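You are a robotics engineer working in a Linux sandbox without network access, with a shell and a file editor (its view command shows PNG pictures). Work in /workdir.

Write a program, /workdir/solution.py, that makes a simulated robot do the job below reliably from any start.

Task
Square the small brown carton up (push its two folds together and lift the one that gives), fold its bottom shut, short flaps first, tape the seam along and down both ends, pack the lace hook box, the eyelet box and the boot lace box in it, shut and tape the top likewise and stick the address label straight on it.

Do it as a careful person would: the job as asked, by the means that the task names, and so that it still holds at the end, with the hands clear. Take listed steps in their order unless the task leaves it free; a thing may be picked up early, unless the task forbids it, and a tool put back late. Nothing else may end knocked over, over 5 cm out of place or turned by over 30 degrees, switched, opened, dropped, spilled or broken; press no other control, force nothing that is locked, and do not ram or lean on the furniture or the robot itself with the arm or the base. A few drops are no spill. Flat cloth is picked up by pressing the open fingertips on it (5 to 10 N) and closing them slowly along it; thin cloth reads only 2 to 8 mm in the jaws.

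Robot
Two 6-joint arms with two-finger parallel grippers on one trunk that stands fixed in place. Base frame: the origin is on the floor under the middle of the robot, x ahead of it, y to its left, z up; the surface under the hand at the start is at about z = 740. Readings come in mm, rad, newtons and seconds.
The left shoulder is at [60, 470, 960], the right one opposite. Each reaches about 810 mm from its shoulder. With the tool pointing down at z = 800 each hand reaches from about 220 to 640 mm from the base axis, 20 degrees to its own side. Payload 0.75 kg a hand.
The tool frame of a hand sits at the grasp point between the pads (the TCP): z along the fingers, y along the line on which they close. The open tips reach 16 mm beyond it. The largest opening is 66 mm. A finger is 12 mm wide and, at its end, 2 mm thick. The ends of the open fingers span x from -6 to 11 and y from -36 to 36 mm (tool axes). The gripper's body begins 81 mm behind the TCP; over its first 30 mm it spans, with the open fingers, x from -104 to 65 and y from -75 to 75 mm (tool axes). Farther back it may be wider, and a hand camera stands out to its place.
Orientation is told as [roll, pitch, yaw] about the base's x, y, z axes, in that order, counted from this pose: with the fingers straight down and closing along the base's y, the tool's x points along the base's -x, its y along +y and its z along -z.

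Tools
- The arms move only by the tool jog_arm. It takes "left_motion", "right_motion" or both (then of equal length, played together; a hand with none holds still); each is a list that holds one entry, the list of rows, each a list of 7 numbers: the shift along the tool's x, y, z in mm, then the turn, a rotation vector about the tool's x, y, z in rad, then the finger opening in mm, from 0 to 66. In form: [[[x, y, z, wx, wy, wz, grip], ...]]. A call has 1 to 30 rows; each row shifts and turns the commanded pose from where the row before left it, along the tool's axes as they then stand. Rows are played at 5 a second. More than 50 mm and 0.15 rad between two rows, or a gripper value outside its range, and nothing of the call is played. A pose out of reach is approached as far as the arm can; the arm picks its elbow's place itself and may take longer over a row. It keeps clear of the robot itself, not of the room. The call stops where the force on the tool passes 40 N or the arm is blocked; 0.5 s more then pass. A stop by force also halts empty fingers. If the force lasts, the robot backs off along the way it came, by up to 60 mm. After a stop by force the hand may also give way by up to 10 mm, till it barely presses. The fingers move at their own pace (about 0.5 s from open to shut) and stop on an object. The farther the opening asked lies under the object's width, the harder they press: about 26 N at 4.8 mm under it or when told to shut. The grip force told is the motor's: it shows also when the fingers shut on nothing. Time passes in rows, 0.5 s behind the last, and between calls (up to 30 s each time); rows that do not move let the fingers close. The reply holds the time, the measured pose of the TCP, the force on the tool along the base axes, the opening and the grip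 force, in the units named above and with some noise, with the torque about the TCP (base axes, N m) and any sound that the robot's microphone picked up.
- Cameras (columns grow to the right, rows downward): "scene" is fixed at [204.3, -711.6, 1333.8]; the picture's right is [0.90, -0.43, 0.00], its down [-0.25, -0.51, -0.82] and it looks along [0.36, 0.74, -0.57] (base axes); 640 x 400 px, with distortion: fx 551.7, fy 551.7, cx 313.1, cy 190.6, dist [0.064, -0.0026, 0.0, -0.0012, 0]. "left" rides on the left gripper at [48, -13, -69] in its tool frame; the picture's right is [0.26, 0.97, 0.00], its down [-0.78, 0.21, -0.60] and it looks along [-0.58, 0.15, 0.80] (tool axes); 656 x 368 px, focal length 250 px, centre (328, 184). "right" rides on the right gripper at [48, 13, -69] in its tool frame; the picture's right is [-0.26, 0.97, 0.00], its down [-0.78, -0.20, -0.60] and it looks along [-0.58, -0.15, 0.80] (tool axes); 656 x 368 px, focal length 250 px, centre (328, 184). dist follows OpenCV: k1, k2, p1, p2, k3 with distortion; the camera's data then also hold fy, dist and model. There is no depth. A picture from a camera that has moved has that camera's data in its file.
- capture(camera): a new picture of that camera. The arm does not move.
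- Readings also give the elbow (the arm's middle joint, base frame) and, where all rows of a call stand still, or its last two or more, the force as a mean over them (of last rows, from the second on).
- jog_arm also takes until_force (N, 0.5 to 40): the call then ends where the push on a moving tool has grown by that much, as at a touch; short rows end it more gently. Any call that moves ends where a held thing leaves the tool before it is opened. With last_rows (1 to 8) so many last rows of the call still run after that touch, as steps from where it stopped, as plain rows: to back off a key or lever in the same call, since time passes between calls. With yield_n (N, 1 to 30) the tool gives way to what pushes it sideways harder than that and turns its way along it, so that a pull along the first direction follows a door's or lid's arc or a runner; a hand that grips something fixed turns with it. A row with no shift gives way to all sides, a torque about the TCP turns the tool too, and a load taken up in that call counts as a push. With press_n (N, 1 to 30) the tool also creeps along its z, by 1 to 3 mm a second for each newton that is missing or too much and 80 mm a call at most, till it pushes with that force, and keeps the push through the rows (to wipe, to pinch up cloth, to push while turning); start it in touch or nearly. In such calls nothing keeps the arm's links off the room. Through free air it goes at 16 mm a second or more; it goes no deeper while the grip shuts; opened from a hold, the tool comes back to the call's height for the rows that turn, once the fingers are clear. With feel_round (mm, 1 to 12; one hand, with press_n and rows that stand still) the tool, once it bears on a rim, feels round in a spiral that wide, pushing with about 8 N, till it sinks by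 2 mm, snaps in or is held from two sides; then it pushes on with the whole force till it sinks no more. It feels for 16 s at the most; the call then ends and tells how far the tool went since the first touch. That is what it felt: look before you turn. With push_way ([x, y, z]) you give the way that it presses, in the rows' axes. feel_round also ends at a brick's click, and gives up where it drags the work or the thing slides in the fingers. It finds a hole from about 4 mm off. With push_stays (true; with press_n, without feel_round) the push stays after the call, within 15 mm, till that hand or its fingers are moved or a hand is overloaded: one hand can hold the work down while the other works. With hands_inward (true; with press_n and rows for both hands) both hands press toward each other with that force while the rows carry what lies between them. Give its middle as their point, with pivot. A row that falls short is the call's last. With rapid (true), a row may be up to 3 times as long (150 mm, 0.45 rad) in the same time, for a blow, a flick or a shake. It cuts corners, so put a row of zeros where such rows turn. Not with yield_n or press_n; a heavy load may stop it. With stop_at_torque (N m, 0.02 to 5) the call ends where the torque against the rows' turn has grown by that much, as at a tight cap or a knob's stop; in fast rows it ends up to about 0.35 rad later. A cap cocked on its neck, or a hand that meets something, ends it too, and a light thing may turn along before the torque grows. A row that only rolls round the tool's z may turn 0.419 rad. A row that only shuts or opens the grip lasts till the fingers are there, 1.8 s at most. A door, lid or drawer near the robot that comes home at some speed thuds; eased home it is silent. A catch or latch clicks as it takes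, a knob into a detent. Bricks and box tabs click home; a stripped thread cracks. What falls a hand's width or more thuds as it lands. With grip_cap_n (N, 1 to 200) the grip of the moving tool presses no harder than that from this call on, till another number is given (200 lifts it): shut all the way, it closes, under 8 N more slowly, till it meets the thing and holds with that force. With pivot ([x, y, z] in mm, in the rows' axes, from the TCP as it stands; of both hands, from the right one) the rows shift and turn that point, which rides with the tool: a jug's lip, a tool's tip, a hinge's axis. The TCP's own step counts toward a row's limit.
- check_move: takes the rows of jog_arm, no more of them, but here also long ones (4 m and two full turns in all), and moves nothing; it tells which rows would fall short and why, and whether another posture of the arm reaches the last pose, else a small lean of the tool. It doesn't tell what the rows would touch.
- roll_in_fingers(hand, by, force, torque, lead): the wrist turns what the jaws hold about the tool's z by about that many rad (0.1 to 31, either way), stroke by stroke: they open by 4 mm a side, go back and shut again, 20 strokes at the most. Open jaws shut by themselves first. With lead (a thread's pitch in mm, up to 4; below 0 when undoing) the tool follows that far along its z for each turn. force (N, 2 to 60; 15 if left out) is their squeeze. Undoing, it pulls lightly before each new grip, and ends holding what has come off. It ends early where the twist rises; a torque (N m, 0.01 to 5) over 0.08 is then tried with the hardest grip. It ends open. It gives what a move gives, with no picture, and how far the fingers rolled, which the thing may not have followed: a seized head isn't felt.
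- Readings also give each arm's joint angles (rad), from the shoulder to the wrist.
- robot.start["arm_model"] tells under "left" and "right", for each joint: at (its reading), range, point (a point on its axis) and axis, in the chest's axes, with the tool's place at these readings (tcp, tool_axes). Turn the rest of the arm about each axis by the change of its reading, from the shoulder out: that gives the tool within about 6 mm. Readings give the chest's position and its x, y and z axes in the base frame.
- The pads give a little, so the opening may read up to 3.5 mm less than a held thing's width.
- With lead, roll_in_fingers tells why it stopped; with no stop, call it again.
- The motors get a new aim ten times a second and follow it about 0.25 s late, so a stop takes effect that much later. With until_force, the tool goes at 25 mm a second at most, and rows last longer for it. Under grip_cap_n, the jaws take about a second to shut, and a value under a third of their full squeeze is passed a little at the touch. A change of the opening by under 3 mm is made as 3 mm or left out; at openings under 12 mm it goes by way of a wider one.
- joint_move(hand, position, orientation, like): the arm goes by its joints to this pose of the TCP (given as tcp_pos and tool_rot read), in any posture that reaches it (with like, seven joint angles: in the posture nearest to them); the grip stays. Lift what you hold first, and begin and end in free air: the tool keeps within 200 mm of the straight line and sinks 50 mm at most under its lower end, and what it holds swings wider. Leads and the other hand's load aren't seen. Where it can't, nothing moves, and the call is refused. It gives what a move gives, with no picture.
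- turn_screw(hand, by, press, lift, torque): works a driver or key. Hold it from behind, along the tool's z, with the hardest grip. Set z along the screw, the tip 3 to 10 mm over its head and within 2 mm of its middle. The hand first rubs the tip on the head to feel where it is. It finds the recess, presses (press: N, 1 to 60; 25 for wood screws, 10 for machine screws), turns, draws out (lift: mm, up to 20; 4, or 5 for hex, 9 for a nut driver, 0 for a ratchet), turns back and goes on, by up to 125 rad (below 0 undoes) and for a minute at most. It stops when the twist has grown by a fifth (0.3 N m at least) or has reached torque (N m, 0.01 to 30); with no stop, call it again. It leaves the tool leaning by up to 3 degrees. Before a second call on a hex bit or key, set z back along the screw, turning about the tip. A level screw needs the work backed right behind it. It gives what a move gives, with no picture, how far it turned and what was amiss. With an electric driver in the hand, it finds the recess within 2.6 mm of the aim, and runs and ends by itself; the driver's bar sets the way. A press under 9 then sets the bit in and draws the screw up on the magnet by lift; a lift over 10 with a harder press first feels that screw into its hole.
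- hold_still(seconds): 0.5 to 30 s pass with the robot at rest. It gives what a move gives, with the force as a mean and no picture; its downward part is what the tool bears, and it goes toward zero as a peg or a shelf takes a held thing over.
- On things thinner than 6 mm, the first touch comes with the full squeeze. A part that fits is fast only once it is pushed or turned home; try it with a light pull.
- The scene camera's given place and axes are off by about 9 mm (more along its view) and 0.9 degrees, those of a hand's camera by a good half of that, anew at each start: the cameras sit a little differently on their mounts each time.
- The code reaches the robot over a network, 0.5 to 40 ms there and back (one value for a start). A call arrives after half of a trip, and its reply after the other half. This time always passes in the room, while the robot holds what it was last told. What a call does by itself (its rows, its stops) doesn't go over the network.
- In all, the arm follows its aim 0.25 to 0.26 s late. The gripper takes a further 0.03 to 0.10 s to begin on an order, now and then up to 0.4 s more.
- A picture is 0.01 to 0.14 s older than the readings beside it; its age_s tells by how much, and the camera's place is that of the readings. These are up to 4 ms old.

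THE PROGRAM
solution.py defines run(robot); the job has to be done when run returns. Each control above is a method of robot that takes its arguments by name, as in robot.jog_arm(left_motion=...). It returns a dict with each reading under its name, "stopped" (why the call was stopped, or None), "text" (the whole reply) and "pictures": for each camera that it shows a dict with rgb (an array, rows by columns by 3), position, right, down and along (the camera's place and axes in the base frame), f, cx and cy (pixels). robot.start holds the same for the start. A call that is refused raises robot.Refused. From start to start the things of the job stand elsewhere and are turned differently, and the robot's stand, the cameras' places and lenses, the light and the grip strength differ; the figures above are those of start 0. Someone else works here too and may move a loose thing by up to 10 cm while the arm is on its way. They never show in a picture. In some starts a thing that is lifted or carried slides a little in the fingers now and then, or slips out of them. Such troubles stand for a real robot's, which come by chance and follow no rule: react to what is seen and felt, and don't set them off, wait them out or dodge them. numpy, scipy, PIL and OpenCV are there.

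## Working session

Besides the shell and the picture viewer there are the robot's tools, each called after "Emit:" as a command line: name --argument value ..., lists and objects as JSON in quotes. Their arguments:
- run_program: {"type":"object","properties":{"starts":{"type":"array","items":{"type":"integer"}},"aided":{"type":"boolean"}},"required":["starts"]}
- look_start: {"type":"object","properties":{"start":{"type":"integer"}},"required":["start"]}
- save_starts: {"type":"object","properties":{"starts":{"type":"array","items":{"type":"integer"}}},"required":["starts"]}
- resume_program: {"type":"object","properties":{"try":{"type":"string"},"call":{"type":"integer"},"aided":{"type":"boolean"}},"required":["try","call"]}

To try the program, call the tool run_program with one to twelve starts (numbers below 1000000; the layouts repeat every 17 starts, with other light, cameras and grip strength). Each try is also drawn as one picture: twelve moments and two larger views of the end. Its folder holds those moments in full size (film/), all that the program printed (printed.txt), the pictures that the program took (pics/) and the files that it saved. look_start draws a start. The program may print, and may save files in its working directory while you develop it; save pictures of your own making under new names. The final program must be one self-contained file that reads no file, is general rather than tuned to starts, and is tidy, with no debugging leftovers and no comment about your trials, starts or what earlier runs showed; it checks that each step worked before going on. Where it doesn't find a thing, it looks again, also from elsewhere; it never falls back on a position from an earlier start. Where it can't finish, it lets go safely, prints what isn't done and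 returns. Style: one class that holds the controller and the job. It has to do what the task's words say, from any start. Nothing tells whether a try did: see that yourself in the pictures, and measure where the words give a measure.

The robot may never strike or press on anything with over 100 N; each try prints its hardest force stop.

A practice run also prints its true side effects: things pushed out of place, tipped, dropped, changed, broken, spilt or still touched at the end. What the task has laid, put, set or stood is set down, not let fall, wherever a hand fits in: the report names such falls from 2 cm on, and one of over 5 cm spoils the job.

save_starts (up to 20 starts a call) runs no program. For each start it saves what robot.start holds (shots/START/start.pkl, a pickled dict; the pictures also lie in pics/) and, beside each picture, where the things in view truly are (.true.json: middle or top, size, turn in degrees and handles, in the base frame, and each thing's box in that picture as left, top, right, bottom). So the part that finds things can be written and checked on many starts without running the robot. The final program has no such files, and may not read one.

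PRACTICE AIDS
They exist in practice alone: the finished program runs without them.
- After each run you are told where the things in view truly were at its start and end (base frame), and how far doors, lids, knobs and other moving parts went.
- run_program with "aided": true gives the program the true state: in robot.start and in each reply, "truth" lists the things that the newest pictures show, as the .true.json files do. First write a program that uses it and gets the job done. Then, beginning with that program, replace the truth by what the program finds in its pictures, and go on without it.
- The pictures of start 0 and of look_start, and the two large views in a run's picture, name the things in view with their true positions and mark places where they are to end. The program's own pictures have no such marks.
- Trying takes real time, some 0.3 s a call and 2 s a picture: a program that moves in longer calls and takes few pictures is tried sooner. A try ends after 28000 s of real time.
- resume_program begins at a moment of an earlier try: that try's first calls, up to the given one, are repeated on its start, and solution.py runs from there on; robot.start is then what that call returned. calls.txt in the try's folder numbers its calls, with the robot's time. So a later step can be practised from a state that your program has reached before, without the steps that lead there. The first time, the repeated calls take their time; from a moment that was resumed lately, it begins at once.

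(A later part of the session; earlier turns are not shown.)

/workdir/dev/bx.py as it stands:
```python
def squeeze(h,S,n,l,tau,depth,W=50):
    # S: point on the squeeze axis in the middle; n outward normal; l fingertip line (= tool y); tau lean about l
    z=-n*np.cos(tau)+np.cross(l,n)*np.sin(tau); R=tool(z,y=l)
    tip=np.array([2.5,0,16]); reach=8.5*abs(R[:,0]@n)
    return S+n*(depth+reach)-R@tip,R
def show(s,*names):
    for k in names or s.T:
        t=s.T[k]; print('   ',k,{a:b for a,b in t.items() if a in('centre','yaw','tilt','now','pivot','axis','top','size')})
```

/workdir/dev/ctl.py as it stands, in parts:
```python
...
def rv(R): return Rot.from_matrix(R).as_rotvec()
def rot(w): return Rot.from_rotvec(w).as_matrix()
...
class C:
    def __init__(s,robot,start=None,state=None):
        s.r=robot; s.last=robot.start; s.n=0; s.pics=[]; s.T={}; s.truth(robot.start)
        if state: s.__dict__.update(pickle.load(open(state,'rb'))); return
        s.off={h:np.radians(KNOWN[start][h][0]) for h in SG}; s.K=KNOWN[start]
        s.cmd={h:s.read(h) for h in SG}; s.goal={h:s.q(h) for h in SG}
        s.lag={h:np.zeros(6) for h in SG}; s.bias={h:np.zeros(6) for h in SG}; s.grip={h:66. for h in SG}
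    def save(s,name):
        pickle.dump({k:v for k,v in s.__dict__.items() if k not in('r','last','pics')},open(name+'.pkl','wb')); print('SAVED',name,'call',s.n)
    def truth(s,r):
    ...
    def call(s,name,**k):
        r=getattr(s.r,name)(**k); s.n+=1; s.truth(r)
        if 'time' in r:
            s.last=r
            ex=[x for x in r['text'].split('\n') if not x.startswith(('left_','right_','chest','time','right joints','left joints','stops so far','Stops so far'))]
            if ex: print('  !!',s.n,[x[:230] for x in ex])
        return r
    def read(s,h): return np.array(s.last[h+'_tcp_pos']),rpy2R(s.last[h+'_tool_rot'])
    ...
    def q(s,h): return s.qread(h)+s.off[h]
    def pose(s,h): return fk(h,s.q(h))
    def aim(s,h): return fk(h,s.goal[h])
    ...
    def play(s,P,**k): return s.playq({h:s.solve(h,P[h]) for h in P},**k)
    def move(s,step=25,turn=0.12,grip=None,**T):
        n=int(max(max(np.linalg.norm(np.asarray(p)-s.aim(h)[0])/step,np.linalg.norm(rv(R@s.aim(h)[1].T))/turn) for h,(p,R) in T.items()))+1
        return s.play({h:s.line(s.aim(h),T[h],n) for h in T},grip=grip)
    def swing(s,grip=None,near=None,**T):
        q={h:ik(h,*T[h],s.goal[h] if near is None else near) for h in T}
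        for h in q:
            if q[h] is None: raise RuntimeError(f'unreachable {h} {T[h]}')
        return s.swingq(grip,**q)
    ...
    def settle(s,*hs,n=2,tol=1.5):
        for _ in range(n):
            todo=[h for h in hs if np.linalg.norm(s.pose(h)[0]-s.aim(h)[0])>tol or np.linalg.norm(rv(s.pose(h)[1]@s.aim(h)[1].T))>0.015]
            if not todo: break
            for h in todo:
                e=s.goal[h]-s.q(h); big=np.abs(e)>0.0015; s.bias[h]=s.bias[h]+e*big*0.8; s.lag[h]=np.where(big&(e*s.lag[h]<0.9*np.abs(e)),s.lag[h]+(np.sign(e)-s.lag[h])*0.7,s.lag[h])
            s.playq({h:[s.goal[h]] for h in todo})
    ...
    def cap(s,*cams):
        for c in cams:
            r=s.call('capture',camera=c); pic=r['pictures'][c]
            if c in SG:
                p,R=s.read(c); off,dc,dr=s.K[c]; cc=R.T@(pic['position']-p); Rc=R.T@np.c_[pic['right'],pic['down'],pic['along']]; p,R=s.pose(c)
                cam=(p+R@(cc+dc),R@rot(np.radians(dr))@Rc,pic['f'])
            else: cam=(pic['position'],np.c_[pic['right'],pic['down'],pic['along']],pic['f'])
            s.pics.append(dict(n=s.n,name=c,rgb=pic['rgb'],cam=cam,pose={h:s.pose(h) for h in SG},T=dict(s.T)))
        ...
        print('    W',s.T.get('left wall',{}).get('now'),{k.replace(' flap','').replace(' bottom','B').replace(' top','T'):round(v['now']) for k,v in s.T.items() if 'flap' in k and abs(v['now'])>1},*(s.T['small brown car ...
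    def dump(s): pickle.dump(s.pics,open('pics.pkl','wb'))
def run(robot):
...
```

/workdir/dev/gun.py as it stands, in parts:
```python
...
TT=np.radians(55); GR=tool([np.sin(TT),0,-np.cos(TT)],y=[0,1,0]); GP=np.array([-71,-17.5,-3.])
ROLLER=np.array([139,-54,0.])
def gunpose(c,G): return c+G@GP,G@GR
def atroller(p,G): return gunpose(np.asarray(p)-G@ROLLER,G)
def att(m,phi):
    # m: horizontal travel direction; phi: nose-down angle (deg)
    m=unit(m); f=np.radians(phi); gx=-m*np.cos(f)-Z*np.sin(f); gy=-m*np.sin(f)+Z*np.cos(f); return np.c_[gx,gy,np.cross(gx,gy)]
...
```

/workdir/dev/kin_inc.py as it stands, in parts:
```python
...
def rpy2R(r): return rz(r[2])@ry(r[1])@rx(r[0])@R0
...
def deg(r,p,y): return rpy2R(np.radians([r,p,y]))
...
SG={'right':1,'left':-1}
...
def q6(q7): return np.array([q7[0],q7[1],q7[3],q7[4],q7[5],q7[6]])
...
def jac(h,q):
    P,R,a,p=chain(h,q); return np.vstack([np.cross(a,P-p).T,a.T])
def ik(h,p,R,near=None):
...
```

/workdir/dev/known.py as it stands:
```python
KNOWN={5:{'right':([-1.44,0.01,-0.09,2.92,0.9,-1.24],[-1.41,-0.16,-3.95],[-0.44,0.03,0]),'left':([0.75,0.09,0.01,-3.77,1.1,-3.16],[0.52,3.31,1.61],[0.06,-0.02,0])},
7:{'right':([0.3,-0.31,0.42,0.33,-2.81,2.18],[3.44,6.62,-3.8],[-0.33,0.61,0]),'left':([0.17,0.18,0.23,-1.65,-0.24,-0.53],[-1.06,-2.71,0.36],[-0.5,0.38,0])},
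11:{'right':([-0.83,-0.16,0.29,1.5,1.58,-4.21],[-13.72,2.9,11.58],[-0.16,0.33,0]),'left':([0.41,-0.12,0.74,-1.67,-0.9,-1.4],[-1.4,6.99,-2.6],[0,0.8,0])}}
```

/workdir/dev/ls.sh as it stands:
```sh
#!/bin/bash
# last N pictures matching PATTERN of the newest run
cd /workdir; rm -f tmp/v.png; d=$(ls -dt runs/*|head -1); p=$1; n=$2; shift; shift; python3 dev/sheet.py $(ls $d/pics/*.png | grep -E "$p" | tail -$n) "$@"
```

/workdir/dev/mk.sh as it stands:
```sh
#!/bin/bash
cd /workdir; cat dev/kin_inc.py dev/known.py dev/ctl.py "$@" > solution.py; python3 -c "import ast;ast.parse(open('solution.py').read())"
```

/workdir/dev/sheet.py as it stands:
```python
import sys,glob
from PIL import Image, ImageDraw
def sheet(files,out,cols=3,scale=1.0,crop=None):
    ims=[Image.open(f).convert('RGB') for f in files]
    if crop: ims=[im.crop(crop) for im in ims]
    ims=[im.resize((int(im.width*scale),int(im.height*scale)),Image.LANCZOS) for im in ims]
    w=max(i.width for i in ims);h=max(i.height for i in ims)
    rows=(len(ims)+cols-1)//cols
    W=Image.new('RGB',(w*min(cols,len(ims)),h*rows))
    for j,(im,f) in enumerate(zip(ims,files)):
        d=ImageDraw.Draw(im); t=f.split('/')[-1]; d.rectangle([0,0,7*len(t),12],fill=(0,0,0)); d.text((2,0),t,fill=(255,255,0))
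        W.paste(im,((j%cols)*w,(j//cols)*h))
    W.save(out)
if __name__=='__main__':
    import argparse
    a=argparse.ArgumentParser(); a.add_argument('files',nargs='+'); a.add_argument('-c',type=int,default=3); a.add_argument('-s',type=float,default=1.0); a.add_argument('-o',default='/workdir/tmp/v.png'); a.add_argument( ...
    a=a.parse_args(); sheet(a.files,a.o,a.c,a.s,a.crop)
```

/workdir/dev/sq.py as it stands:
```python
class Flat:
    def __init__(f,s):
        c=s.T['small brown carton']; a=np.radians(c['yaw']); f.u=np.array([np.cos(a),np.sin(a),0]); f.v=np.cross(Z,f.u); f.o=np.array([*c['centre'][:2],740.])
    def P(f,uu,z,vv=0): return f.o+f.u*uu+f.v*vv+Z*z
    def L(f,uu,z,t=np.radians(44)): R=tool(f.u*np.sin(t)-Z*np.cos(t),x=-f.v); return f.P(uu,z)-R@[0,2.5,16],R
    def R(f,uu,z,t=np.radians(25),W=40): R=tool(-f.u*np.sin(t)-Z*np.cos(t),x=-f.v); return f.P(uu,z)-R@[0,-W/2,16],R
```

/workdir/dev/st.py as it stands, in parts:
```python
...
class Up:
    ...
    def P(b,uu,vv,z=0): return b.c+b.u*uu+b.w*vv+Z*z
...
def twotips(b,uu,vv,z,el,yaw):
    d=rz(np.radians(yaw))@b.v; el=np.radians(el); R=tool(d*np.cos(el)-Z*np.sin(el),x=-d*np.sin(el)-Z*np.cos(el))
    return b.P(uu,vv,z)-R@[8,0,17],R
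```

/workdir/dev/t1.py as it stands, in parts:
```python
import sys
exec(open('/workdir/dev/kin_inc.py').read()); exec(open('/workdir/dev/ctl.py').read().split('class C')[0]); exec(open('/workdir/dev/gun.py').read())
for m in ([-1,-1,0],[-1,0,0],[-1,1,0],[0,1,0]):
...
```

```bash
cd /workdir; cat >> dev/gun.py <<'X'
from scipy.optimize import least_squares
def gtrue(s,G0=None):
    g=s.T['red tape gun']; c=np.array(g['centre'],float); d=np.array(g['handles'][0])-c; G0=s.pose('right')[1]@GR.T if G0 is None else G0
    def f(w):
        G=rot(w)@G0; y=np.radians(g['yaw'])
        return np.r_[(G@[-93.4,-17.5,0]-d)/.5,(np.degrees(np.arccos(G[2,2]))-g['tilt'])/.3,(G[1,0]*np.cos(y)-G[0,0]*np.sin(y))/(.005*np.hypot(G[0,0],G[1,0])+1e-3)]
    return c,rot(least_squares(f,np.zeros(3)).x)@G0
def regrasp(s):
    global GR,GP
    c,G=gtrue(s); p,R=s.pose('right'); old=GR; GR=G.T@R; GP=G.T@(p-c); s.inhand=(GR,GP); print('in hand',GP,np.degrees(rv(GR@old.T)))
def loadgrasp(s):
    global GR,GP
    GR,GP=s.inhand
X
cat > dev/e19.py <<'X'
def job(robot,box):
    s=C(robot,state='/workdir/runs/038_start5/a.pkl'); box.append(s)
    s.cap('scene'); regrasp(s); b=Up(s); m=b.u; B=np.c_[b.u,b.v,Z]
    def at(a,z,f): return atroller(b.P(a,0,3.5+z),att(m,f))
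    def look(t):
        s.cap('scene'); c,G=gtrue(s); n=Up(s)
        print(t,s.n,'roller',B.T@(c+G@ROLLER-n.P(0,0,3.5)),'axis',np.degrees(B.T@G[:,2])[[0,2]],'phi',round(np.degrees(np.arcsin(-G[2,0]))),'e',B.T@(s.pose('right')[0]-s.aim('right')[0]),'F',B.T@s.last['right_force'],'box',B.T@(n.c-b.c),round(s.T['front bottom flap']['now']),round(s.T['back bottom flap']['now']))
    s.move(right=at(-130,-48,78)); s.settle('right'); look('off')
    s.move(right=at(-106,-48,78),step=6); s.call('hold_still',seconds=2); look('press')
    s.move(right=at(-106,0,76),step=6); look('up')
    s.play({'right':[at(-103.5-3*np.cos(t),3*np.sin(t),76-6*t) for t in np.radians([20,45,70,90])]}); look('corner')
    s.move(right=at(-62,3,62),step=6); look('top'); s.save('a')
    p,R=s.aim('left'); s.move(left=(p+Z*20,R),step=10); look('left up')
    s.move(left=twotips(b,0,-52,15,40,0),step=15); s.move(left=twotips(b,0,-52,-3,40,0),step=6); look('side'); s.cap('left')
    s.move(right=at(20,3,55),step=8); look('top'); s.cap('left'); s.move(right=at(100,3,42),step=8); look('end'); s.cap('left'); s.save('b')
    s.play({'right':[at(103.5+3*np.sin(t),3*np.cos(t),42-3*t) for t in np.radians([0,20,45,70,90])]}); look('corner')
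    s.move(right=at(106.5,-50,37),step=6); look('down'); s.cap('left'); s.save('c'); print(list(s.T))
X
dev/mk.sh dev/sq.py dev/bx.py dev/st.py dev/gun.py dev/e19.py
```

```text
(no output)
```

Emit:
resume_program --try "038_start5" --call 185 --aided true

```text
start 5: the program ran to its end; ended at 370 s after 27 calls; force stops 0; side effects: findings front bottom is still touched; tape gun is still touched; picture: runs/039_start5/film.png
truly, at the start (base frame, mm): small brown carton middle [405.0, -157.0, 742.0], turned -93.0 degrees; lace hook box middle [316.0, 203.0, 766.0], turned -86.0 degrees; small brown carton inside top [361.0, -155.0, 813.0], turned -93.0 degrees; eyelet box middle [321.0, 117.0, 765.0], turned -86.0 degrees; boot lace box middle [327.0, 33.0, 764.0], turned -86.0 degrees; address label middle [461.0, 171.0, 815.0], turned -101.0 degrees; small brown carton back wall middle [398.0, -297.0, 751.0], turned to 178.0 degrees (shut 90.0, open 0.0); small brown carton left wall middle [407.0, -127.0, 748.0], turned to 2.0 degrees (shut 90.0, open 0.0); small brown carton left bottom flap middle [325.0, -122.0, 748.0], turned to 0.0 degrees (shut 90.0, open 0.0); small brown carton front bottom flap middle [319.0, -152.0, 742.0], turned to 0.0 degrees (shut 90.0, open 0.0); small brown carton back bottom flap middle [312.0, -292.0, 751.0], turned to 0.0 degrees (shut 90.0, open 0.0); small brown carton right wall middle [396.0, -327.0, 744.0], turned to 2.0 degrees (shut 90.0, open 0.0); small brown carton right bottom flap middle [314.0, -322.0, 744.0], turned to -0.0 degrees (shut 90.0, open 0.0); small brown carton left top flap middle [489.0, -131.0, 748.0], turned to 0.0 degrees (shut 90.0, open 0.0); small brown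 carton front top flap middle [492.0, -162.0, 742.0], turned to 0.0 degrees (shut 90.0, open 0.0); small brown carton back top flap middle [484.0, -301.0, 751.0], turned to 0.0 degrees (shut 90.0, open 0.0)
truly, at the end (base frame, mm): small brown carton middle [317.0, -70.0, 861.0], turned -137.0 degrees; lace hook box middle [316.0, 204.0, 766.0], turned -86.0 degrees; small brown carton inside top [366.0, -123.0, 906.0], turned -137.0 degrees; eyelet box middle [321.0, 117.0, 765.0], turned -86.0 degrees; boot lace box middle [326.0, 34.0, 764.0], turned -86.0 degrees; address label middle [461.0, 171.0, 815.0], turned -101.0 degrees; small brown carton right bottom flap middle [317.0, -169.0, 908.0], turned to 90.0 degrees (shut 90.0, open 0.0); small brown carton front bottom flap middle [341.0, -96.0, 912.0], turned to 90.3 degrees (shut 90.0, open 0.0); small brown carton back bottom flap middle [394.0, -156.0, 934.0], turned to 52.7 degrees (shut 90.0, open 0.0); small brown carton right wall middle [291.0, -193.0, 861.0], turned to 88.9 degrees (shut 90.0, open 0.0); red tape gun middle [200.0, -293.0, 1021.0], turned 33.0 degrees; small brown carton left bottom flap middle [413.0, -78.0, 908.0], turned to 90.0 degrees (shut 90.0, open 0.0); small brown carton back wall middle [413.0, -177.0, 861.0], turned to 91.1 degrees (shut 90.0, open 0.0); small brown carton right top flap middle [291.0, -193.0, 779.0], turned to 0.1 degrees (shut 90.0, open 0.0); small brown carton back top flap middle [412.0, -175.0, 775.0], turned to 3.0 degrees (shut 90.0, open 0.0); goods board middle [321.0, 119.0, 744.0], turned -86.0 degrees
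truly, parts that move: small brown carton back wall turns from 90 (shut) to 0 (open) degrees: 178 at the start, 91.1 to 178 on the way, 91.1 at the end; small brown carton left wall turns from 90 (shut) to 0 (open) degrees: 2 at the start, 2 to 88.9 on the way, 88.9 at the end; small brown carton left bottom flap turns from 90 (shut) to 0 (open) degrees: 0 at the start, 0 to 90 on the way, 90 at the end; small brown carton front bottom flap turns from 90 (shut) to 0 (open) degrees: 0 at the start, 0 to 90.3 on the way, 90.3 at the end; small brown carton back bottom flap turns from 90 (shut) to 0 (open) degrees: 0 at the start, 0 to 89.5 on the way, 52.7 at the end; small brown carton right wall turns from 90 (shut) to 0 (open) degrees: 2 at the start, 2 to 88.9 on the way, 88.9 at the end; small brown carton right bottom flap turns from 90 (shut) to 0 (open) degrees: -0 at the start, -0 to 90 on the way, 90 at the end; small brown carton left top flap turns from 90 (shut) to 0 (open) degrees: 0 at the start, 0 to 0 on the way, 0 at the end
in hand [-70.  -17.6  -3. ] [ 1.3 -5.3  0.1]
off 188 roller [-132.5   -0.2  -47. ] axis [-0.2 -0.1] phi 77 e [-0.1 -0.   0.4] F [-23.8   1.9   2.9] box [0. 0. 0.] 89 89
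press 191 roller [-110.7    0.1  -45.1] axis [0.8 0. ] phi 77 e [-0.2 -0.6  1.9] F [-20.7  -0.1   0.2] box [0. 0. 0.] 89 89
up 193 roller [-107.     0.6    4.5] axis [0.4 0.1] phi 76 e [ 1.6 -0.9  3.9] F [  1.6  -0.6 -11.6] box [ 1.8 -0.8  0. ] 89 89
corner 195 roller [-104.4   -2.7    6.6] axis [ 0.6 -0.9] phi 66 e [ 3.  -1.3  3. ] F [-16.1   0.6   2.2] box [ 1.8 -0.8  0. ] 89 89
top 197 roller [-69.4  -1.7  14.2] axis [-1.1  0. ] phi 60 e [ 2.3 -2.4  8.2] F [-17.3  -0.8   1.3] box [ 1.8 -0.8  0. ] 89 89
SAVED a call 197
left up 199 roller [-74.3  -5.5  27.2] axis [-0.5 -1. ] phi 58 e [ 4.9 -3.5 18.6] F [-7.6 -0.4  3.5] box [ 1.8 -0.8  0. ] 77 76
side 202 roller [-23.6  43.8  22.9] axis [-0.4 -1. ] phi 58 e [ 6.7 -2.1 15.1] F [-3.8 -1.1 -0.8] box [-44.  -48.7   0. ] 80 75
top 205 roller [59.8 43.3 16.6] axis [-0.5 -1. ] phi 52 e [ 5.3 -2.4  8.9] F [-8.3 -0.5  3.8] box [-44.3 -47.4   0. ] 90 83
end 208 roller [143.9  44.   12.5] axis [ 0.1 -1. ] phi 39 e [ 6.  -3.9  2.4] F [-5.8  0.2  1.7] box [-45.1 -46.8   0. ] 90 53
SAVED b call 209
corner 211 roller [150.6  45.6   4.6] axis [-0.  0.] phi 36 e [ 3.3 -5.  -1.2] F [-4.2  2.7  1.2] box [-45.1 -46.8   0. ] 90 53
  !! 212 ["right hand out of reach, approached as far as the arm can: row 5 (row 5: the arm would meet the robot's body; short by 7.0 mm and 0.0 rad)"]
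ERR STOPPED None
```

```bash
cd /workdir; dev/ls.sh 'scene' 8 -c 4 -s 1.3 --crop 130 0 380 300
```

```text
(no output)
```

View /workdir/tmp/v.png

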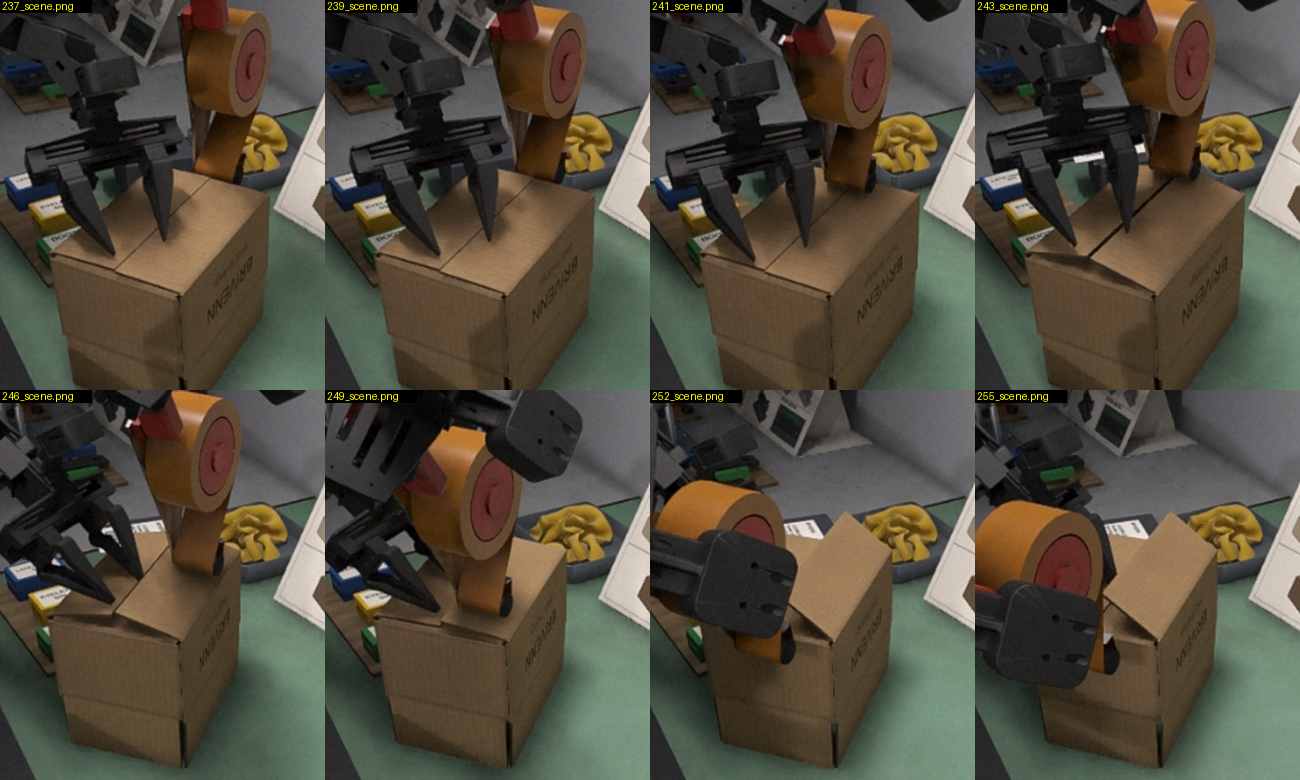

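```bash
cd /workdir
python3 - <<'X'
import re
s=open('/workdir/dev/ctl.py').read()
s=s.replace("""            s.last=r
""","""            s.last=r
            if hasattr(s,'cmd'): s.log.append((s.n,name,{k:v for k,v in r.items() if k not in('pictures','truth','text')},dict(s.cmd)))
""").replace("s.pics=[]; s.T={}","s.pics=[]; s.log=[]; s.T={}").replace("not in('r','last','pics')","not in('r','last','pics','log')").replace("def dump(s): pickle.dump(s.pics,open('pics.pkl','wb'))","def dump(s): pickle.dump(s.pics,open('pics.pkl','wb')); pickle.dump(s.log,open('log.pkl','wb'))")
open('/workdir/dev/ctl.py','w').write(s)
X
sed -i 's/ROLLER=np.array(\[139,-54,0.\])/ROLLER=np.array([141.5,-50.5,0.])/' dev/gun.py
cat > dev/e20.py <<'X'
def job(robot,box):
    s=C(robot,5); box.append(s); rng=np.random.default_rng(0)
    for i in range(24):
        T={}
        for h in SG:
            while 1:
                p=np.array([rng.uniform(300,480),-SG[h]*rng.uniform(200,450),rng.uniform(930,1080)]); R=deg(*rng.uniform(-35,35,2),rng.uniform(-60,60)); q=ik(h,p,R)
                if q is not None and q[4]>0.5 and q[2]>0.6: break
            T[h]=(p,R)
        s.swing(**T); s.call('hold_still',seconds=0.6)
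X
dev/mk.sh dev/e20.py
```

```text
(no output)
```

Emit:
run_program --starts '[5]'

```text
start 5: the program ran to its end; ended at 107 s after 48 calls; force stops 0; side effects: none; picture: runs/040_start5/film.png
truly, at the start (base frame, mm): small brown carton middle [405.0, -157.0, 742.0], turned -93.0 degrees; lace hook box middle [316.0, 203.0, 766.0], turned -86.0 degrees; small brown carton inside top [361.0, -155.0, 813.0], turned -93.0 degrees; eyelet box middle [321.0, 117.0, 765.0], turned -86.0 degrees; boot lace box middle [327.0, 33.0, 764.0], turned -86.0 degrees; address label middle [461.0, 171.0, 815.0], turned -101.0 degrees; small brown carton back wall middle [398.0, -297.0, 751.0], turned to 178.0 degrees (shut 90.0, open 0.0); small brown carton left wall middle [407.0, -127.0, 748.0], turned to 2.0 degrees (shut 90.0, open 0.0); small brown carton left bottom flap middle [325.0, -122.0, 748.0], turned to 0.0 degrees (shut 90.0, open 0.0); small brown carton front bottom flap middle [319.0, -152.0, 742.0], turned to 0.0 degrees (shut 90.0, open 0.0); small brown carton back bottom flap middle [312.0, -292.0, 751.0], turned to 0.0 degrees (shut 90.0, open 0.0); small brown carton right wall middle [396.0, -327.0, 744.0], turned to 2.0 degrees (shut 90.0, open 0.0); small brown carton right bottom flap middle [314.0, -322.0, 744.0], turned to -0.0 degrees (shut 90.0, open 0.0); small brown carton left top flap middle [489.0, -131.0, 748.0], turned to 0.0 degrees (shut 90.0, open 0.0); small brown carton front top flap middle [492.0, -162.0, 742.0], turned to 0.0 degrees (shut 90.0, open 0.0); small brown carton back top flap middle [484.0, -301.0, 751.0], turned to 0.0 degrees (shut 90.0, open 0.0)
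truly, at the end (base frame, mm): small brown carton middle [405.0, -157.0, 742.0], turned -93.0 degrees; lace hook box middle [316.0, 203.0, 766.0], turned -86.0 degrees; small brown carton inside top [361.0, -155.0, 813.0], turned -93.0 degrees; eyelet box middle [321.0, 117.0, 765.0], turned -86.0 degrees; boot lace box middle [327.0, 33.0, 764.0], turned -86.0 degrees; address label middle [461.0, 171.0, 815.0], turned -101.0 degrees; small brown carton back top flap middle [484.0, -301.0, 751.0], turned to 0.0 degrees (shut 90.0, open 0.0); small brown carton right top flap middle [479.0, -331.0, 744.0], turned to -0.0 degrees (shut 90.0, open 0.0); small brown carton back wall middle [398.0, -297.0, 751.0], turned to 178.0 degrees (shut 90.0, open 0.0); small brown carton right wall middle [396.0, -327.0, 744.0], turned to 2.0 degrees (shut 90.0, open 0.0); small brown carton right bottom flap middle [314.0, -322.0, 744.0], turned to -0.0 degrees (shut 90.0, open 0.0); small brown carton back bottom flap middle [312.0, -292.0, 751.0], turned to 0.0 degrees (shut 90.0, open 0.0); small brown carton front top flap middle [492.0, -162.0, 742.0], turned to 0.0 degrees (shut 90.0, open 0.0); red tape gun middle [472.0, -548.0, 769.0], turned -10.0 degrees; small brown carton left top flap middle [489.0, -131.0, 748.0], turned to 0.0 degrees (shut 90.0, open 0.0); small brown carton left wall middle [407.0, -127.0, 748.0], turned to 2.0 degrees (shut 90.0, open 0.0)
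truly, parts that move: small brown carton back wall turns from 90 (shut) to 0 (open) degrees: 178 at the start, 178 to 178 on the way, 178 at the end; small brown carton left wall turns from 90 (shut) to 0 (open) degrees: 2 at the start, 2 to 2 on the way, 2 at the end; small brown carton left bottom flap turns from 90 (shut) to 0 (open) degrees: 0 at the start, 0 to 0 on the way, 0 at the end; small brown carton front bottom flap turns from 90 (shut) to 0 (open) degrees: 0 at the start, 0 to 0 on the way, 0 at the end; small brown carton back bottom flap turns from 90 (shut) to 0 (open) degrees: 0 at the start, 0 to 0 on the way, 0 at the end; small brown carton right wall turns from 90 (shut) to 0 (open) degrees: 2 at the start, 2 to 2 on the way, 2 at the end; small brown carton right bottom flap turns from 90 (shut) to 0 (open) degrees: -0 at the start, -0 to -0 on the way, -0 at the end; small brown carton left top flap turns from 90 (shut) to 0 (open) degrees: 0 at the start, 0 to 0 on the way, 0 at the end
```

```bash
cd /workdir; cat > dev/an6.py <<'X'
exec(open('dev/kin_inc.py').read()); import pickle
np.set_printoptions(precision=3,suppress=True,linewidth=200)
L=pickle.load(open('runs/040_start5/log.pkl','rb'))
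for h in SG:
    E=[];T=[];Q=[]
    for n,name,r,cmd in L:
        if name!='hold_still': continue
        q=q6(r[h+'_joint angles']); q=ik(h,r[h+'_tcp_pos'],rpy2R(r[h+'_tool_rot']),q); qc=ik(h,*cmd[h],q); J=jac(h,q); J[:3]/=1000
        E.append(q-qc); T.append(J.T@np.r_[r[h+'_force'],r[h+'_wrist_torque']]); Q.append(q)
    E=np.array(E);T=np.array(T);Q=np.array(Q)
    for j in range(6):
        A=np.c_[E[:,j],np.ones(len(E))]; k=np.linalg.lstsq(A,T[:,j],rcond=None)[0]; print(h,j,k,'res',np.std(A@k-T[:,j]).round(3),'tau range',T[:,j].min().round(2),T[:,j].max().round(2),'e',E[:,j].min().round(4),E[:,j].max().round(4))
X
python3 dev/an6.py
```

```text
right 0 [41.927  0.153] res 0.654 tau range -1.29 1.21 e -0.0126 0.0031
right 1 [10.988  0.327] res 0.698 tau range -1.34 2.01 e -0.0163 0.0308
right 2 [227.924  -1.058] res 2.101 tau range -3.9 3.84 e -0.0105 0.0178
right 3 [47.923 -0.294] res 0.254 tau range -0.62 0.66 e 0.0015 0.0185
right 4 [-7.981 -0.419] res 1.872 tau range -2.66 3.16 e -0.0148 0.0067
right 5 [4.819 0.025] res 0.048 tau range -0.1 0.09 e -0.0209 0.006
left 0 [60.089  0.561] res 0.634 tau range -1.18 1.36 e -0.0111 0.0029
left 1 [6.713 0.215] res 0.801 tau range -1.54 2.22 e -0.016 0.0298
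left 2 [437.573  -1.761] res 1.575 tau range -4.27 4.75 e -0.0079 0.0154
left 3 [10.394 -0.194] res 0.278 tau range -0.6 0.52 e 0.0 0.0205
left 4 [-53.624  -0.201] res 2.043 tau range -2.59 2.9 e -0.0088 0.0069
left 5 [4.282 0.037] res 0.033 tau range -0.05 0.1 e -0.0218 0.0025
```

```bash
cd /workdir; cat > dev/an6.py <<'X'
exec(open('dev/kin_inc.py').read()); import pickle
np.set_printoptions(precision=2,suppress=True,linewidth=200)
L=pickle.load(open('runs/040_start5/log.pkl','rb'))
for h in ['right']:
    for n,name,r,cmd in L:
        if name!='hold_still': continue
        q=q6(r[h+'_joint angles']); q=ik(h,r[h+'_tcp_pos'],rpy2R(r[h+'_tool_rot']),q); qc=ik(h,*cmd[h],q); J=jac(h,q); J[:3]/=1000
        print(np.round((q-qc)*1000).astype(int),np.array(r[h+'_force']),np.array(r[h+'_wrist_torque']),J[:3].T@r[h+'_force'],J[3:].T@r[h+'_wrist_torque'])
X
python3 dev/an6.py
```

```text
[ -3  -9 -11   4   0   3] [0.9 1.3 3.8] [-0.12  0.17 -0.26] [ 0.28 -1.54 -1.29 -0.47 -0.04  0.  ] [-0.26  0.2   0.2   0.15  0.3   0.06]
[ 3 19 -5  2  1  0] [10.2  9.7 -0.7] [-0.21  0.22 -0.09] [ 1.17 -0.11 -4.12 -0.34 -2.68  0.  ] [-0.09  0.3   0.3   0.03  0.31 -0.03]
[ 0 15  8  9 -5 -8] [ 0.9  0.2 -5.9] [-0.03 -0.32  0.05] [ 0.02  2.07  1.43  0.16 -0.35 -0.  ] [ 0.05 -0.31 -0.31 -0.1  -0.31  0.01]
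[ -4  14  -1   3  -6 -12] [11.6  1.5  1.7] [-0.07 -0.11  0.03] [-0.3   0.55 -2.86  0.15 -1.9   0.  ] [ 0.03 -0.1  -0.1  -0.08 -0.1  -0.  ]
[-2 15 -4  6  1  1] [8.4 4.7 0.5] [-0.03  0.23 -0.05] [-0.4  -0.33 -3.18 -0.16 -1.86 -0.  ] [-0.05  0.2   0.2   0.12  0.2   0.08]
[ -3  14  15  10 -15   3] [ 0.8  1.5 -7.1] [ 0.22 -0.29  0.07] [ 0.46  2.34  1.8   0.53 -0.25 -0.  ] [ 0.07 -0.33 -0.33  0.13 -0.35  0.  ]
[-5 14 -3  5  7 -5] [10.   0.   1.4] [-0.02  0.29  0.17] [-0.86  0.3  -2.74  0.64 -1.91  0.  ] [ 0.17  0.29  0.29 -0.09  0.32  0.04]
[-13  12   0  19  -3 -21] [9.  0.1 2.2] [ 0.04 -0.21 -0.02] [-0.17  0.33 -2.47  0.42 -1.8  -0.  ] [-0.02 -0.2  -0.2   0.07 -0.2  -0.03]
[ -9 -16  12   5  -9 -14] [-8.4 -3.2 -3.7] [ 0.18 -0.18  0.03] [-0.1   0.43  2.76 -0.12  1.07  0.  ] [ 0.03 -0.23 -0.23  0.11 -0.22 -0.1 ]
[ -3 -10   8   6   4   6] [-11.7  -8.7  -0.1] [-0.11  0.26 -0.14] [-0.97  0.17  3.57  0.    2.86  0.  ] [-0.14  0.28  0.28  0.08  0.3   0.06]
[-1 31 -4  2  5 -3] [ 8.   2.9 -1.5] [-0.11  0.07  0.03] [-0.24  1.07 -1.33  0.09 -1.72  0.  ] [ 0.03  0.09  0.09 -0.09  0.1   0.02]
[-10   4   2   5   0  -3] [8.2 3.8 1.5] [-0.07  0.34 -0.02] [-0.52 -0.6  -3.38 -0.03 -1.81 -0.  ] [-0.02  0.33  0.33  0.11  0.33  0.09]
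[-6  8 16 15 -4 -8] [ 3.2  1.9 -3.6] [ 0.11  0.18 -0.02] [ 0.55  1.48  0.62  0.31 -0.36 -0.  ] [-0.02  0.17  0.17  0.13  0.17  0.06]
[-4 -4  0  1 -1 -7] [-11.4  -4.2  -1.5] [-0.01 -0.3  -0.04] [ 0.74  0.79  3.84 -0.26  2.43 -0.  ] [-0.04 -0.28 -0.28 -0.1  -0.29 -0.05]
[-5  8  6  5 -1  2] [8.9 5.  3.2] [-0.11  0.32 -0.02] [-0.54 -0.12 -3.23 -0.16 -2.02  0.  ] [-0.02  0.32  0.32  0.1   0.32  0.08]
[ -2 -15   9  11  -2  -4] [-6.8 -6.8 -5.5] [ 0.25 -0.12  0.23] [-1.52  0.78  3.32  0.38  1.86 -0.  ] [ 0.23 -0.25 -0.25  0.12 -0.33 -0.07]
[-4 -7  4  7  2 -9] [-7.   0.3 -1.6] [-0.12 -0.1   0.02] [ 1.19 -0.06  1.7   0.    1.37 -0.  ] [ 0.02 -0.09 -0.09 -0.13 -0.06 -0.06]
[-5 18 -4  9  5  5] [12.   6.5  4.1] [-0.01  0.22 -0.11] [ 0.07 -0.63 -4.09 -0.18 -2.74  0.  ] [-0.11  0.19  0.19  0.11  0.2   0.09]
[-2 15 -3 10 -8 -9] [10.5  2.9  2.1] [ 0.   -0.34  0.09] [ 0.52  0.39 -2.78  0.16 -1.88 -0.  ] [ 0.09 -0.34 -0.34 -0.06 -0.34 -0.03]
[ -2 -12  18   7  -5  -9] [-14.8  -1.   -2.2] [-0.13  0.14  0.06] [ 0.72  0.34  3.48 -0.18  2.65 -0.  ] [ 0.06  0.15  0.15 -0.12  0.16  0.02]
[-3 22 -5  7 -4 -3] [13.2  6.3  0.8] [ 0.14 -0.04  0.03] [-0.25  0.45 -3.38 -0.43 -2.54 -0.  ] [ 0.03 -0.11 -0.11  0.09 -0.11 -0.05]
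[ -3 -15  18   4   0  -1] [-13.   -3.1  -5.1] [-0.14  0.25  0.12] [ 0.94  0.6   3.38 -0.54  2.5  -0.  ] [ 0.12  0.27  0.27 -0.09  0.3   0.04]
[-4 -7 -7  7  1 -6] [-5.2 -6.3 -1.1] [ 0.31 -0.07  0.15] [-0.87  0.21  1.91  0.03  1.42 -0.  ] [ 0.15 -0.27 -0.27  0.15 -0.31 -0.09]
[ 2 21 -2  3  2  1] [13.4  3.5 -0.5] [-0.13  0.27  0.07] [-0.29 -0.17 -3.79  0.16 -2.74  0.  ] [ 0.07  0.29  0.29 -0.08  0.3  -0.01]
```

```bash
cd /workdir; cat > dev/e20.py <<'X'
def job(robot,box):
    s=C(robot,5); box.append(s); s.lenient=True
    for p,r,w in (([330,-420],(0,0,0),0),([420,-400],(0,-40,0),0),([380,-420],(35,-20,0),0),([380,-400],(-35,-10,0),0),([330,-410],(30,0,0),66),([340,-400],(-25,-35,0),66)):
        R=deg(*r); tips=[R@[x,y,17] for x in (-2,8) for y in (-w/2-2.5,w/2+2.5)]; t=min(tips,key=lambda t:t[2]); p=np.array([*p,740])-t
        s.swing(right=(p+Z*50,R),grip=dict(right=w)); s.move(right=(p+Z*6,R)); s.settle('right')
        for z in (2,-3,-7,-11,-15): s.move(right=(p+Z*z,R)); s.call('hold_still',seconds=0.6); s.log[-1][2]['tip']=t; s.log[-1][2]['goal']=s.goal['right']-s.off['right']
        s.move(right=(p+Z*60,R))
X
dev/mk.sh dev/e20.py
```

```text
(no output)
```

Emit:
run_program --starts '[5]' --aided true

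```text
start 5: the program ran to its end; ended at 98 s after 86 calls; force stops 13, the hardest at 58 N; side effects: none; picture: runs/041_start5/film.png
truly, at the start (base frame, mm): small brown carton middle [405.0, -157.0, 742.0], turned -93.0 degrees; lace hook box middle [316.0, 203.0, 766.0], turned -86.0 degrees; small brown carton inside top [361.0, -155.0, 813.0], turned -93.0 degrees; eyelet box middle [321.0, 117.0, 765.0], turned -86.0 degrees; boot lace box middle [327.0, 33.0, 764.0], turned -86.0 degrees; address label middle [461.0, 171.0, 815.0], turned -101.0 degrees; small brown carton back wall middle [398.0, -297.0, 751.0], turned to 178.0 degrees (shut 90.0, open 0.0); small brown carton left wall middle [407.0, -127.0, 748.0], turned to 2.0 degrees (shut 90.0, open 0.0); small brown carton left bottom flap middle [325.0, -122.0, 748.0], turned to 0.0 degrees (shut 90.0, open 0.0); small brown carton front bottom flap middle [319.0, -152.0, 742.0], turned to 0.0 degrees (shut 90.0, open 0.0); small brown carton back bottom flap middle [312.0, -292.0, 751.0], turned to 0.0 degrees (shut 90.0, open 0.0); small brown carton right wall middle [396.0, -327.0, 744.0], turned to 2.0 degrees (shut 90.0, open 0.0); small brown carton right bottom flap middle [314.0, -322.0, 744.0], turned to -0.0 degrees (shut 90.0, open 0.0); small brown carton left top flap middle [489.0, -131.0, 748.0], turned to 0.0 degrees (shut 90.0, open 0.0); small brown carton front top flap middle [492.0, -162.0, 742.0], turned to 0.0 degrees (shut 90.0, open 0.0); small brown carton back top flap middle [484.0, -301.0, 751.0], turned to 0.0 degrees (shut 90.0, open 0.0)
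truly, at the end (base frame, mm): small brown carton middle [412.0, -152.0, 742.0], turned -91.0 degrees; lace hook box middle [316.0, 203.0, 766.0], turned -86.0 degrees; small brown carton inside top [367.0, -151.0, 813.0], turned -91.0 degrees; eyelet box middle [321.0, 117.0, 765.0], turned -86.0 degrees; boot lace box middle [327.0, 33.0, 764.0], turned -86.0 degrees; address label middle [461.0, 171.0, 815.0], turned -101.0 degrees; small brown carton right bottom flap middle [327.0, -321.0, 744.0], turned to 0.2 degrees (shut 90.0, open 0.0); small brown carton right wall middle [409.0, -322.0, 744.0], turned to 2.0 degrees (shut 90.0, open 0.0); small brown carton back bottom flap middle [323.0, -290.0, 751.0], turned to 0.0 degrees (shut 90.0, open 0.0); small brown carton back wall middle [410.0, -292.0, 751.0], turned to 178.0 degrees (shut 90.0, open 0.0); small brown carton right top flap middle [491.0, -323.0, 744.0], turned to 0.2 degrees (shut 90.0, open 0.0); red tape gun middle [478.0, -548.0, 769.0], turned -7.0 degrees; small brown carton back top flap middle [496.0, -293.0, 751.0], turned to 0.0 degrees (shut 90.0, open 0.0); small brown carton front bottom flap middle [326.0, -150.0, 742.0], turned to -0.0 degrees (shut 90.0, open 0.0); small brown carton left bottom flap middle [330.0, -120.0, 748.0], turned to 0.0 degrees (shut 90.0, open 0.0); small brown carton left wall middle [413.0, -122.0, 748.0], turned to 2.0 degrees (shut 90.0, open 0.0)
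truly, parts that move: small brown carton back wall turns from 90 (shut) to 0 (open) degrees: 178 at the start, 178 to 178 on the way, 178 at the end; small brown carton left wall turns from 90 (shut) to 0 (open) degrees: 2 at the start, 2 to 2 on the way, 2 at the end; small brown carton left bottom flap turns from 90 (shut) to 0 (open) degrees: 0 at the start, 0 to 0 on the way, 0 at the end; small brown carton front bottom flap turns from 90 (shut) to 0 (open) degrees: 0 at the start, 0 to 0 on the way, -0 at the end; small brown carton back bottom flap turns from 90 (shut) to 0 (open) degrees: 0 at the start, 0 to 0 on the way, 0 at the end; small brown carton right wall turns from 90 (shut) to 0 (open) degrees: 2 at the start, 2 to 2 on the way, 2 at the end; small brown carton right bottom flap turns from 90 (shut) to 0 (open) degrees: -0 at the start, -0 to 0.2 on the way, 0.2 at the end; small brown carton left top flap turns from 90 (shut) to 0 (open) degrees: 0 at the start, 0 to 0 on the way, 0 at the end
  !! 10 ['stopped in row 1 (right hand): the force on the tool passed its limit at 47 N (the readings are from after the stop); the commanded pose is now the measured one']
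  !! 12 ['stopped in row 1 (right hand): the force on the tool passed its limit at 58 N (the readings are from after the stop); the commanded pose is now the measured one']
  !! 25 ['stopped in row 1 (right hand): the force on the tool passed its limit at 40 N (the readings are from after the stop); the commanded pose is now the measured one']
  !! 27 ['stopped in row 1 (right hand): the force on the tool passed its limit at 40 N (the readings are from after the stop); the commanded pose is now the measured one']
  !! 39 ['stopped in row 1 (right hand): the force on the tool passed its limit at 45 N (the readings are from after the stop); the commanded pose is now the measured one']
  !! 41 ['stopped in row 1 (right hand): the force on the tool passed its limit at 50 N (the readings are from after the stop); the commanded pose is now the measured one']
  !! 53 ['stopped in row 1 (right hand): the force on the tool passed its limit at 40 N (the readings are from after the stop); the commanded pose is now the measured one']
  !! 55 ['stopped in row 1 (right hand): the force on the tool passed its limit at 40 N (the readings are from after the stop); the commanded pose is now the measured one']
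  !! 68 ['stopped in row 1 (right hand): the force on the tool passed its limit at 46 N (the readings are from after the stop); the commanded pose is now the measured one']
  !! 70 ['stopped in row 1 (right hand): the force on the tool passed its limit at 47 N (the readings are from after the stop); the commanded pose is now the measured one']
  !! 80 ['stopped in row 1 (right hand): the force on the tool passed its limit at 46 N (the readings are from after the stop); the commanded pose is now the measured one']
  !! 82 ['stopped in row 1 (right hand): the force on the tool passed its limit at 50 N (the readings are from after the stop); the commanded pose is now the measured one']
  !! 84 ['stopped in row 1 (right hand): the force on the tool passed its limit at 50 N (the readings are from after the stop); the commanded pose is now the measured one']
```

```bash
cd /workdir; cat > dev/an6.py <<'X'
exec(open('dev/kin_inc.py').read()); import pickle
np.set_printoptions(precision=2,suppress=True,linewidth=200)
L=pickle.load(open('runs/041_start5/log.pkl','rb')); h='right'; i=0; E=[];T=[]
for n,name,r,cmd in L:
    if name!='hold_still': continue
    q=q6(r[h+'_joint angles']); q=ik(h,r[h+'_tcp_pos'],rpy2R(r[h+'_tool_rot']),q); qc=ik(h,*cmd[h],q); J=jac(h,q); J[:3]/=1000
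    if i%5==0: F0=np.array(r[h+'_force']); W0=np.array(r[h+'_wrist_torque']); e0=q-qc; print()
    F=r[h+'_force']-F0; tau=J.T@np.r_[F,r[h+'_wrist_torque']-W0]
    if i%5: print(np.round((q-qc-e0)*1000).astype(int),F,tau,np.round(tau/(q-qc-e0)))
    i+=1
X
python3 dev/an6.py
```

```text
[  0 -10   1  -2   8   1] [-2.7 -3.3 13.8] [-0.79 -2.87  0.05 -0.14  0.88  0.05] [2305.  274.   46.   80.  112.   33.]
[ -2 -25   3   3  20  -4] [-7.6 -4.  30.4] [-0.74 -6.05  0.63 -0.08  2.18  0.07] [337. 245. 232. -31. 109. -17.]
[  0  12   5 -28   0  30] [-3.3 -4.  -1.8] [-0.85  1.08  1.91 -0.28  0.6  -0.05] [-3432.    88.   381.    10. -6667.    -2.]
[  0  11   5 -28   0  30] [-1.7 -3.5 -8.6] [-0.85  2.24  1.63 -0.18 -0.08  0.01] [-2606.   198.   303.     6.  -181.     0.]

[ -1 -14   0   4   2  -6] [-3.2 -1.7  7. ] [-0.3  -1.83  0.31  0.1  -0.42 -0.02] [ 217.  127.  657.   22. -205.    3.]
[  0 -23   1   9  -3  -8] [-5.7 -1.3 13.4] [ 0.02 -3.79  0.06  0.05 -0.96 -0.03] [-139.  163.   42.    5.  350.    3.]
[-4 26 -8 -9  2  8] [  7.2   0.8 -17.3] [-0.26  4.52 -0.36 -0.09  0.73 -0.08] [ 59. 175.  47.  10. 435. -11.]
[-4 26 -8 -8  1  9] [  5.6   0.1 -17.3] [-0.34  4.86  0.39 -0.04  0.97 -0.11] [ 85. 185. -49.   4. 745. -13.]

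[-4 -8  2 -4  6  1] [-4.8 -6.4 11.3] [-1.73 -2.36  0.55 -0.24  0.42  0.15] [437. 282. 238.  53.  72. 106.]
[ -8 -19   5 -11  12   3] [-11.5  -9.6  23.2] [-2.3  -4.56  2.   -0.74  1.49  0.12] [296. 235. 372.  70. 125.  47.]
[-1  9 -7 -4 -7 -3] [ 6.7 -4.4 -6.7] [-1.44  0.67 -2.43  0.55 -0.88  0.03] [1775.   78.  350. -126.  135.   -9.]
[-2  9 -8 -6 -3 -2] [ 11.2  -3.1 -12.2] [-1.32  1.3  -3.82  0.91 -1.7  -0.03] [ 531.  141.  501. -140.  553.   14.]

[  3 -10   0   2  -9  -4] [-5.6 -0.3 11.1] [ 0.51 -2.82  0.58  0.24 -1.12 -0.05] [ 172.  287. 4053.  116.  119.   12.]
[  4 -20   1   3 -17  -9] [-11.3  -2.1  19.6] [ 0.35 -4.32  2.13  0.59 -2.69 -0.09] [  97.  216. 1702.  207.  162.   10.]
[  1  16 -10  -1  15   4] [ 9.6  7.5 -6.6] [ 1.75 -0.42 -4.51 -0.82  2.7   0.03] [2046.  -26.  438.  882.  182.    7.]
[  1  16 -11   1  14   5] [ 8.4  7.2 -5.9] [ 1.74 -0.43 -4.12 -0.67  2.54  0.04] [2124.  -27.  378. -978.  185.   10.]

[-1 -3  1 -4  2  9] [-5.6 -4.6  9.5] [-0.97 -1.42  1.49 -0.54  0.28  0.23] [1319.  446. 1839.  135.  176.   26.]
[ -4 -16   3 -13  10  23] [-9.9 -6.7 26. ] [-1.19 -4.74  1.87 -0.68  1.45  0.36] [279. 298. 550.  53. 144.  16.]
[  4   7  -5  -6 -12  14] [4.9 0.  0.1] [-0.61 -1.27 -2.54  0.44 -1.27  0.06] [-140. -173.  516.  -70.  107.    4.]
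[  5   8  -6  -8 -11  15] [10.7  1.6 -9.5] [-0.7   0.05 -4.23  0.89 -2.34  0.02] [-145.    6.  767. -109.  212.    1.]

[  2 -12   3   5   0  -2] [-9.3  2.6 16.5] [ 1.58 -3.12  1.1   0.06 -0.13 -0.04] [763. 259. 348.  12. 467.  17.]
[ 1 14 -7 -9  8 21] [-1.4  3.2  1.8] [ 1.3  -0.76 -0.69 -0.49  0.91 -0.04] [1373.  -52.   98.   56.  120.   -2.]
[  0  14  -7 -18   9  20] [2.  4.3 0. ] [ 1.18 -0.81 -1.9  -0.69  0.51 -0.03] [4270.  -58.  256.   39.   57.   -2.]
[ 3 14 -8 -1  6 16] [ 6.2  1.8 -8.9] [ 0.35  0.98 -2.05 -0.77  1.07 -0.03] [ 133.   71.  251. 1061.  170.   -2.]
```

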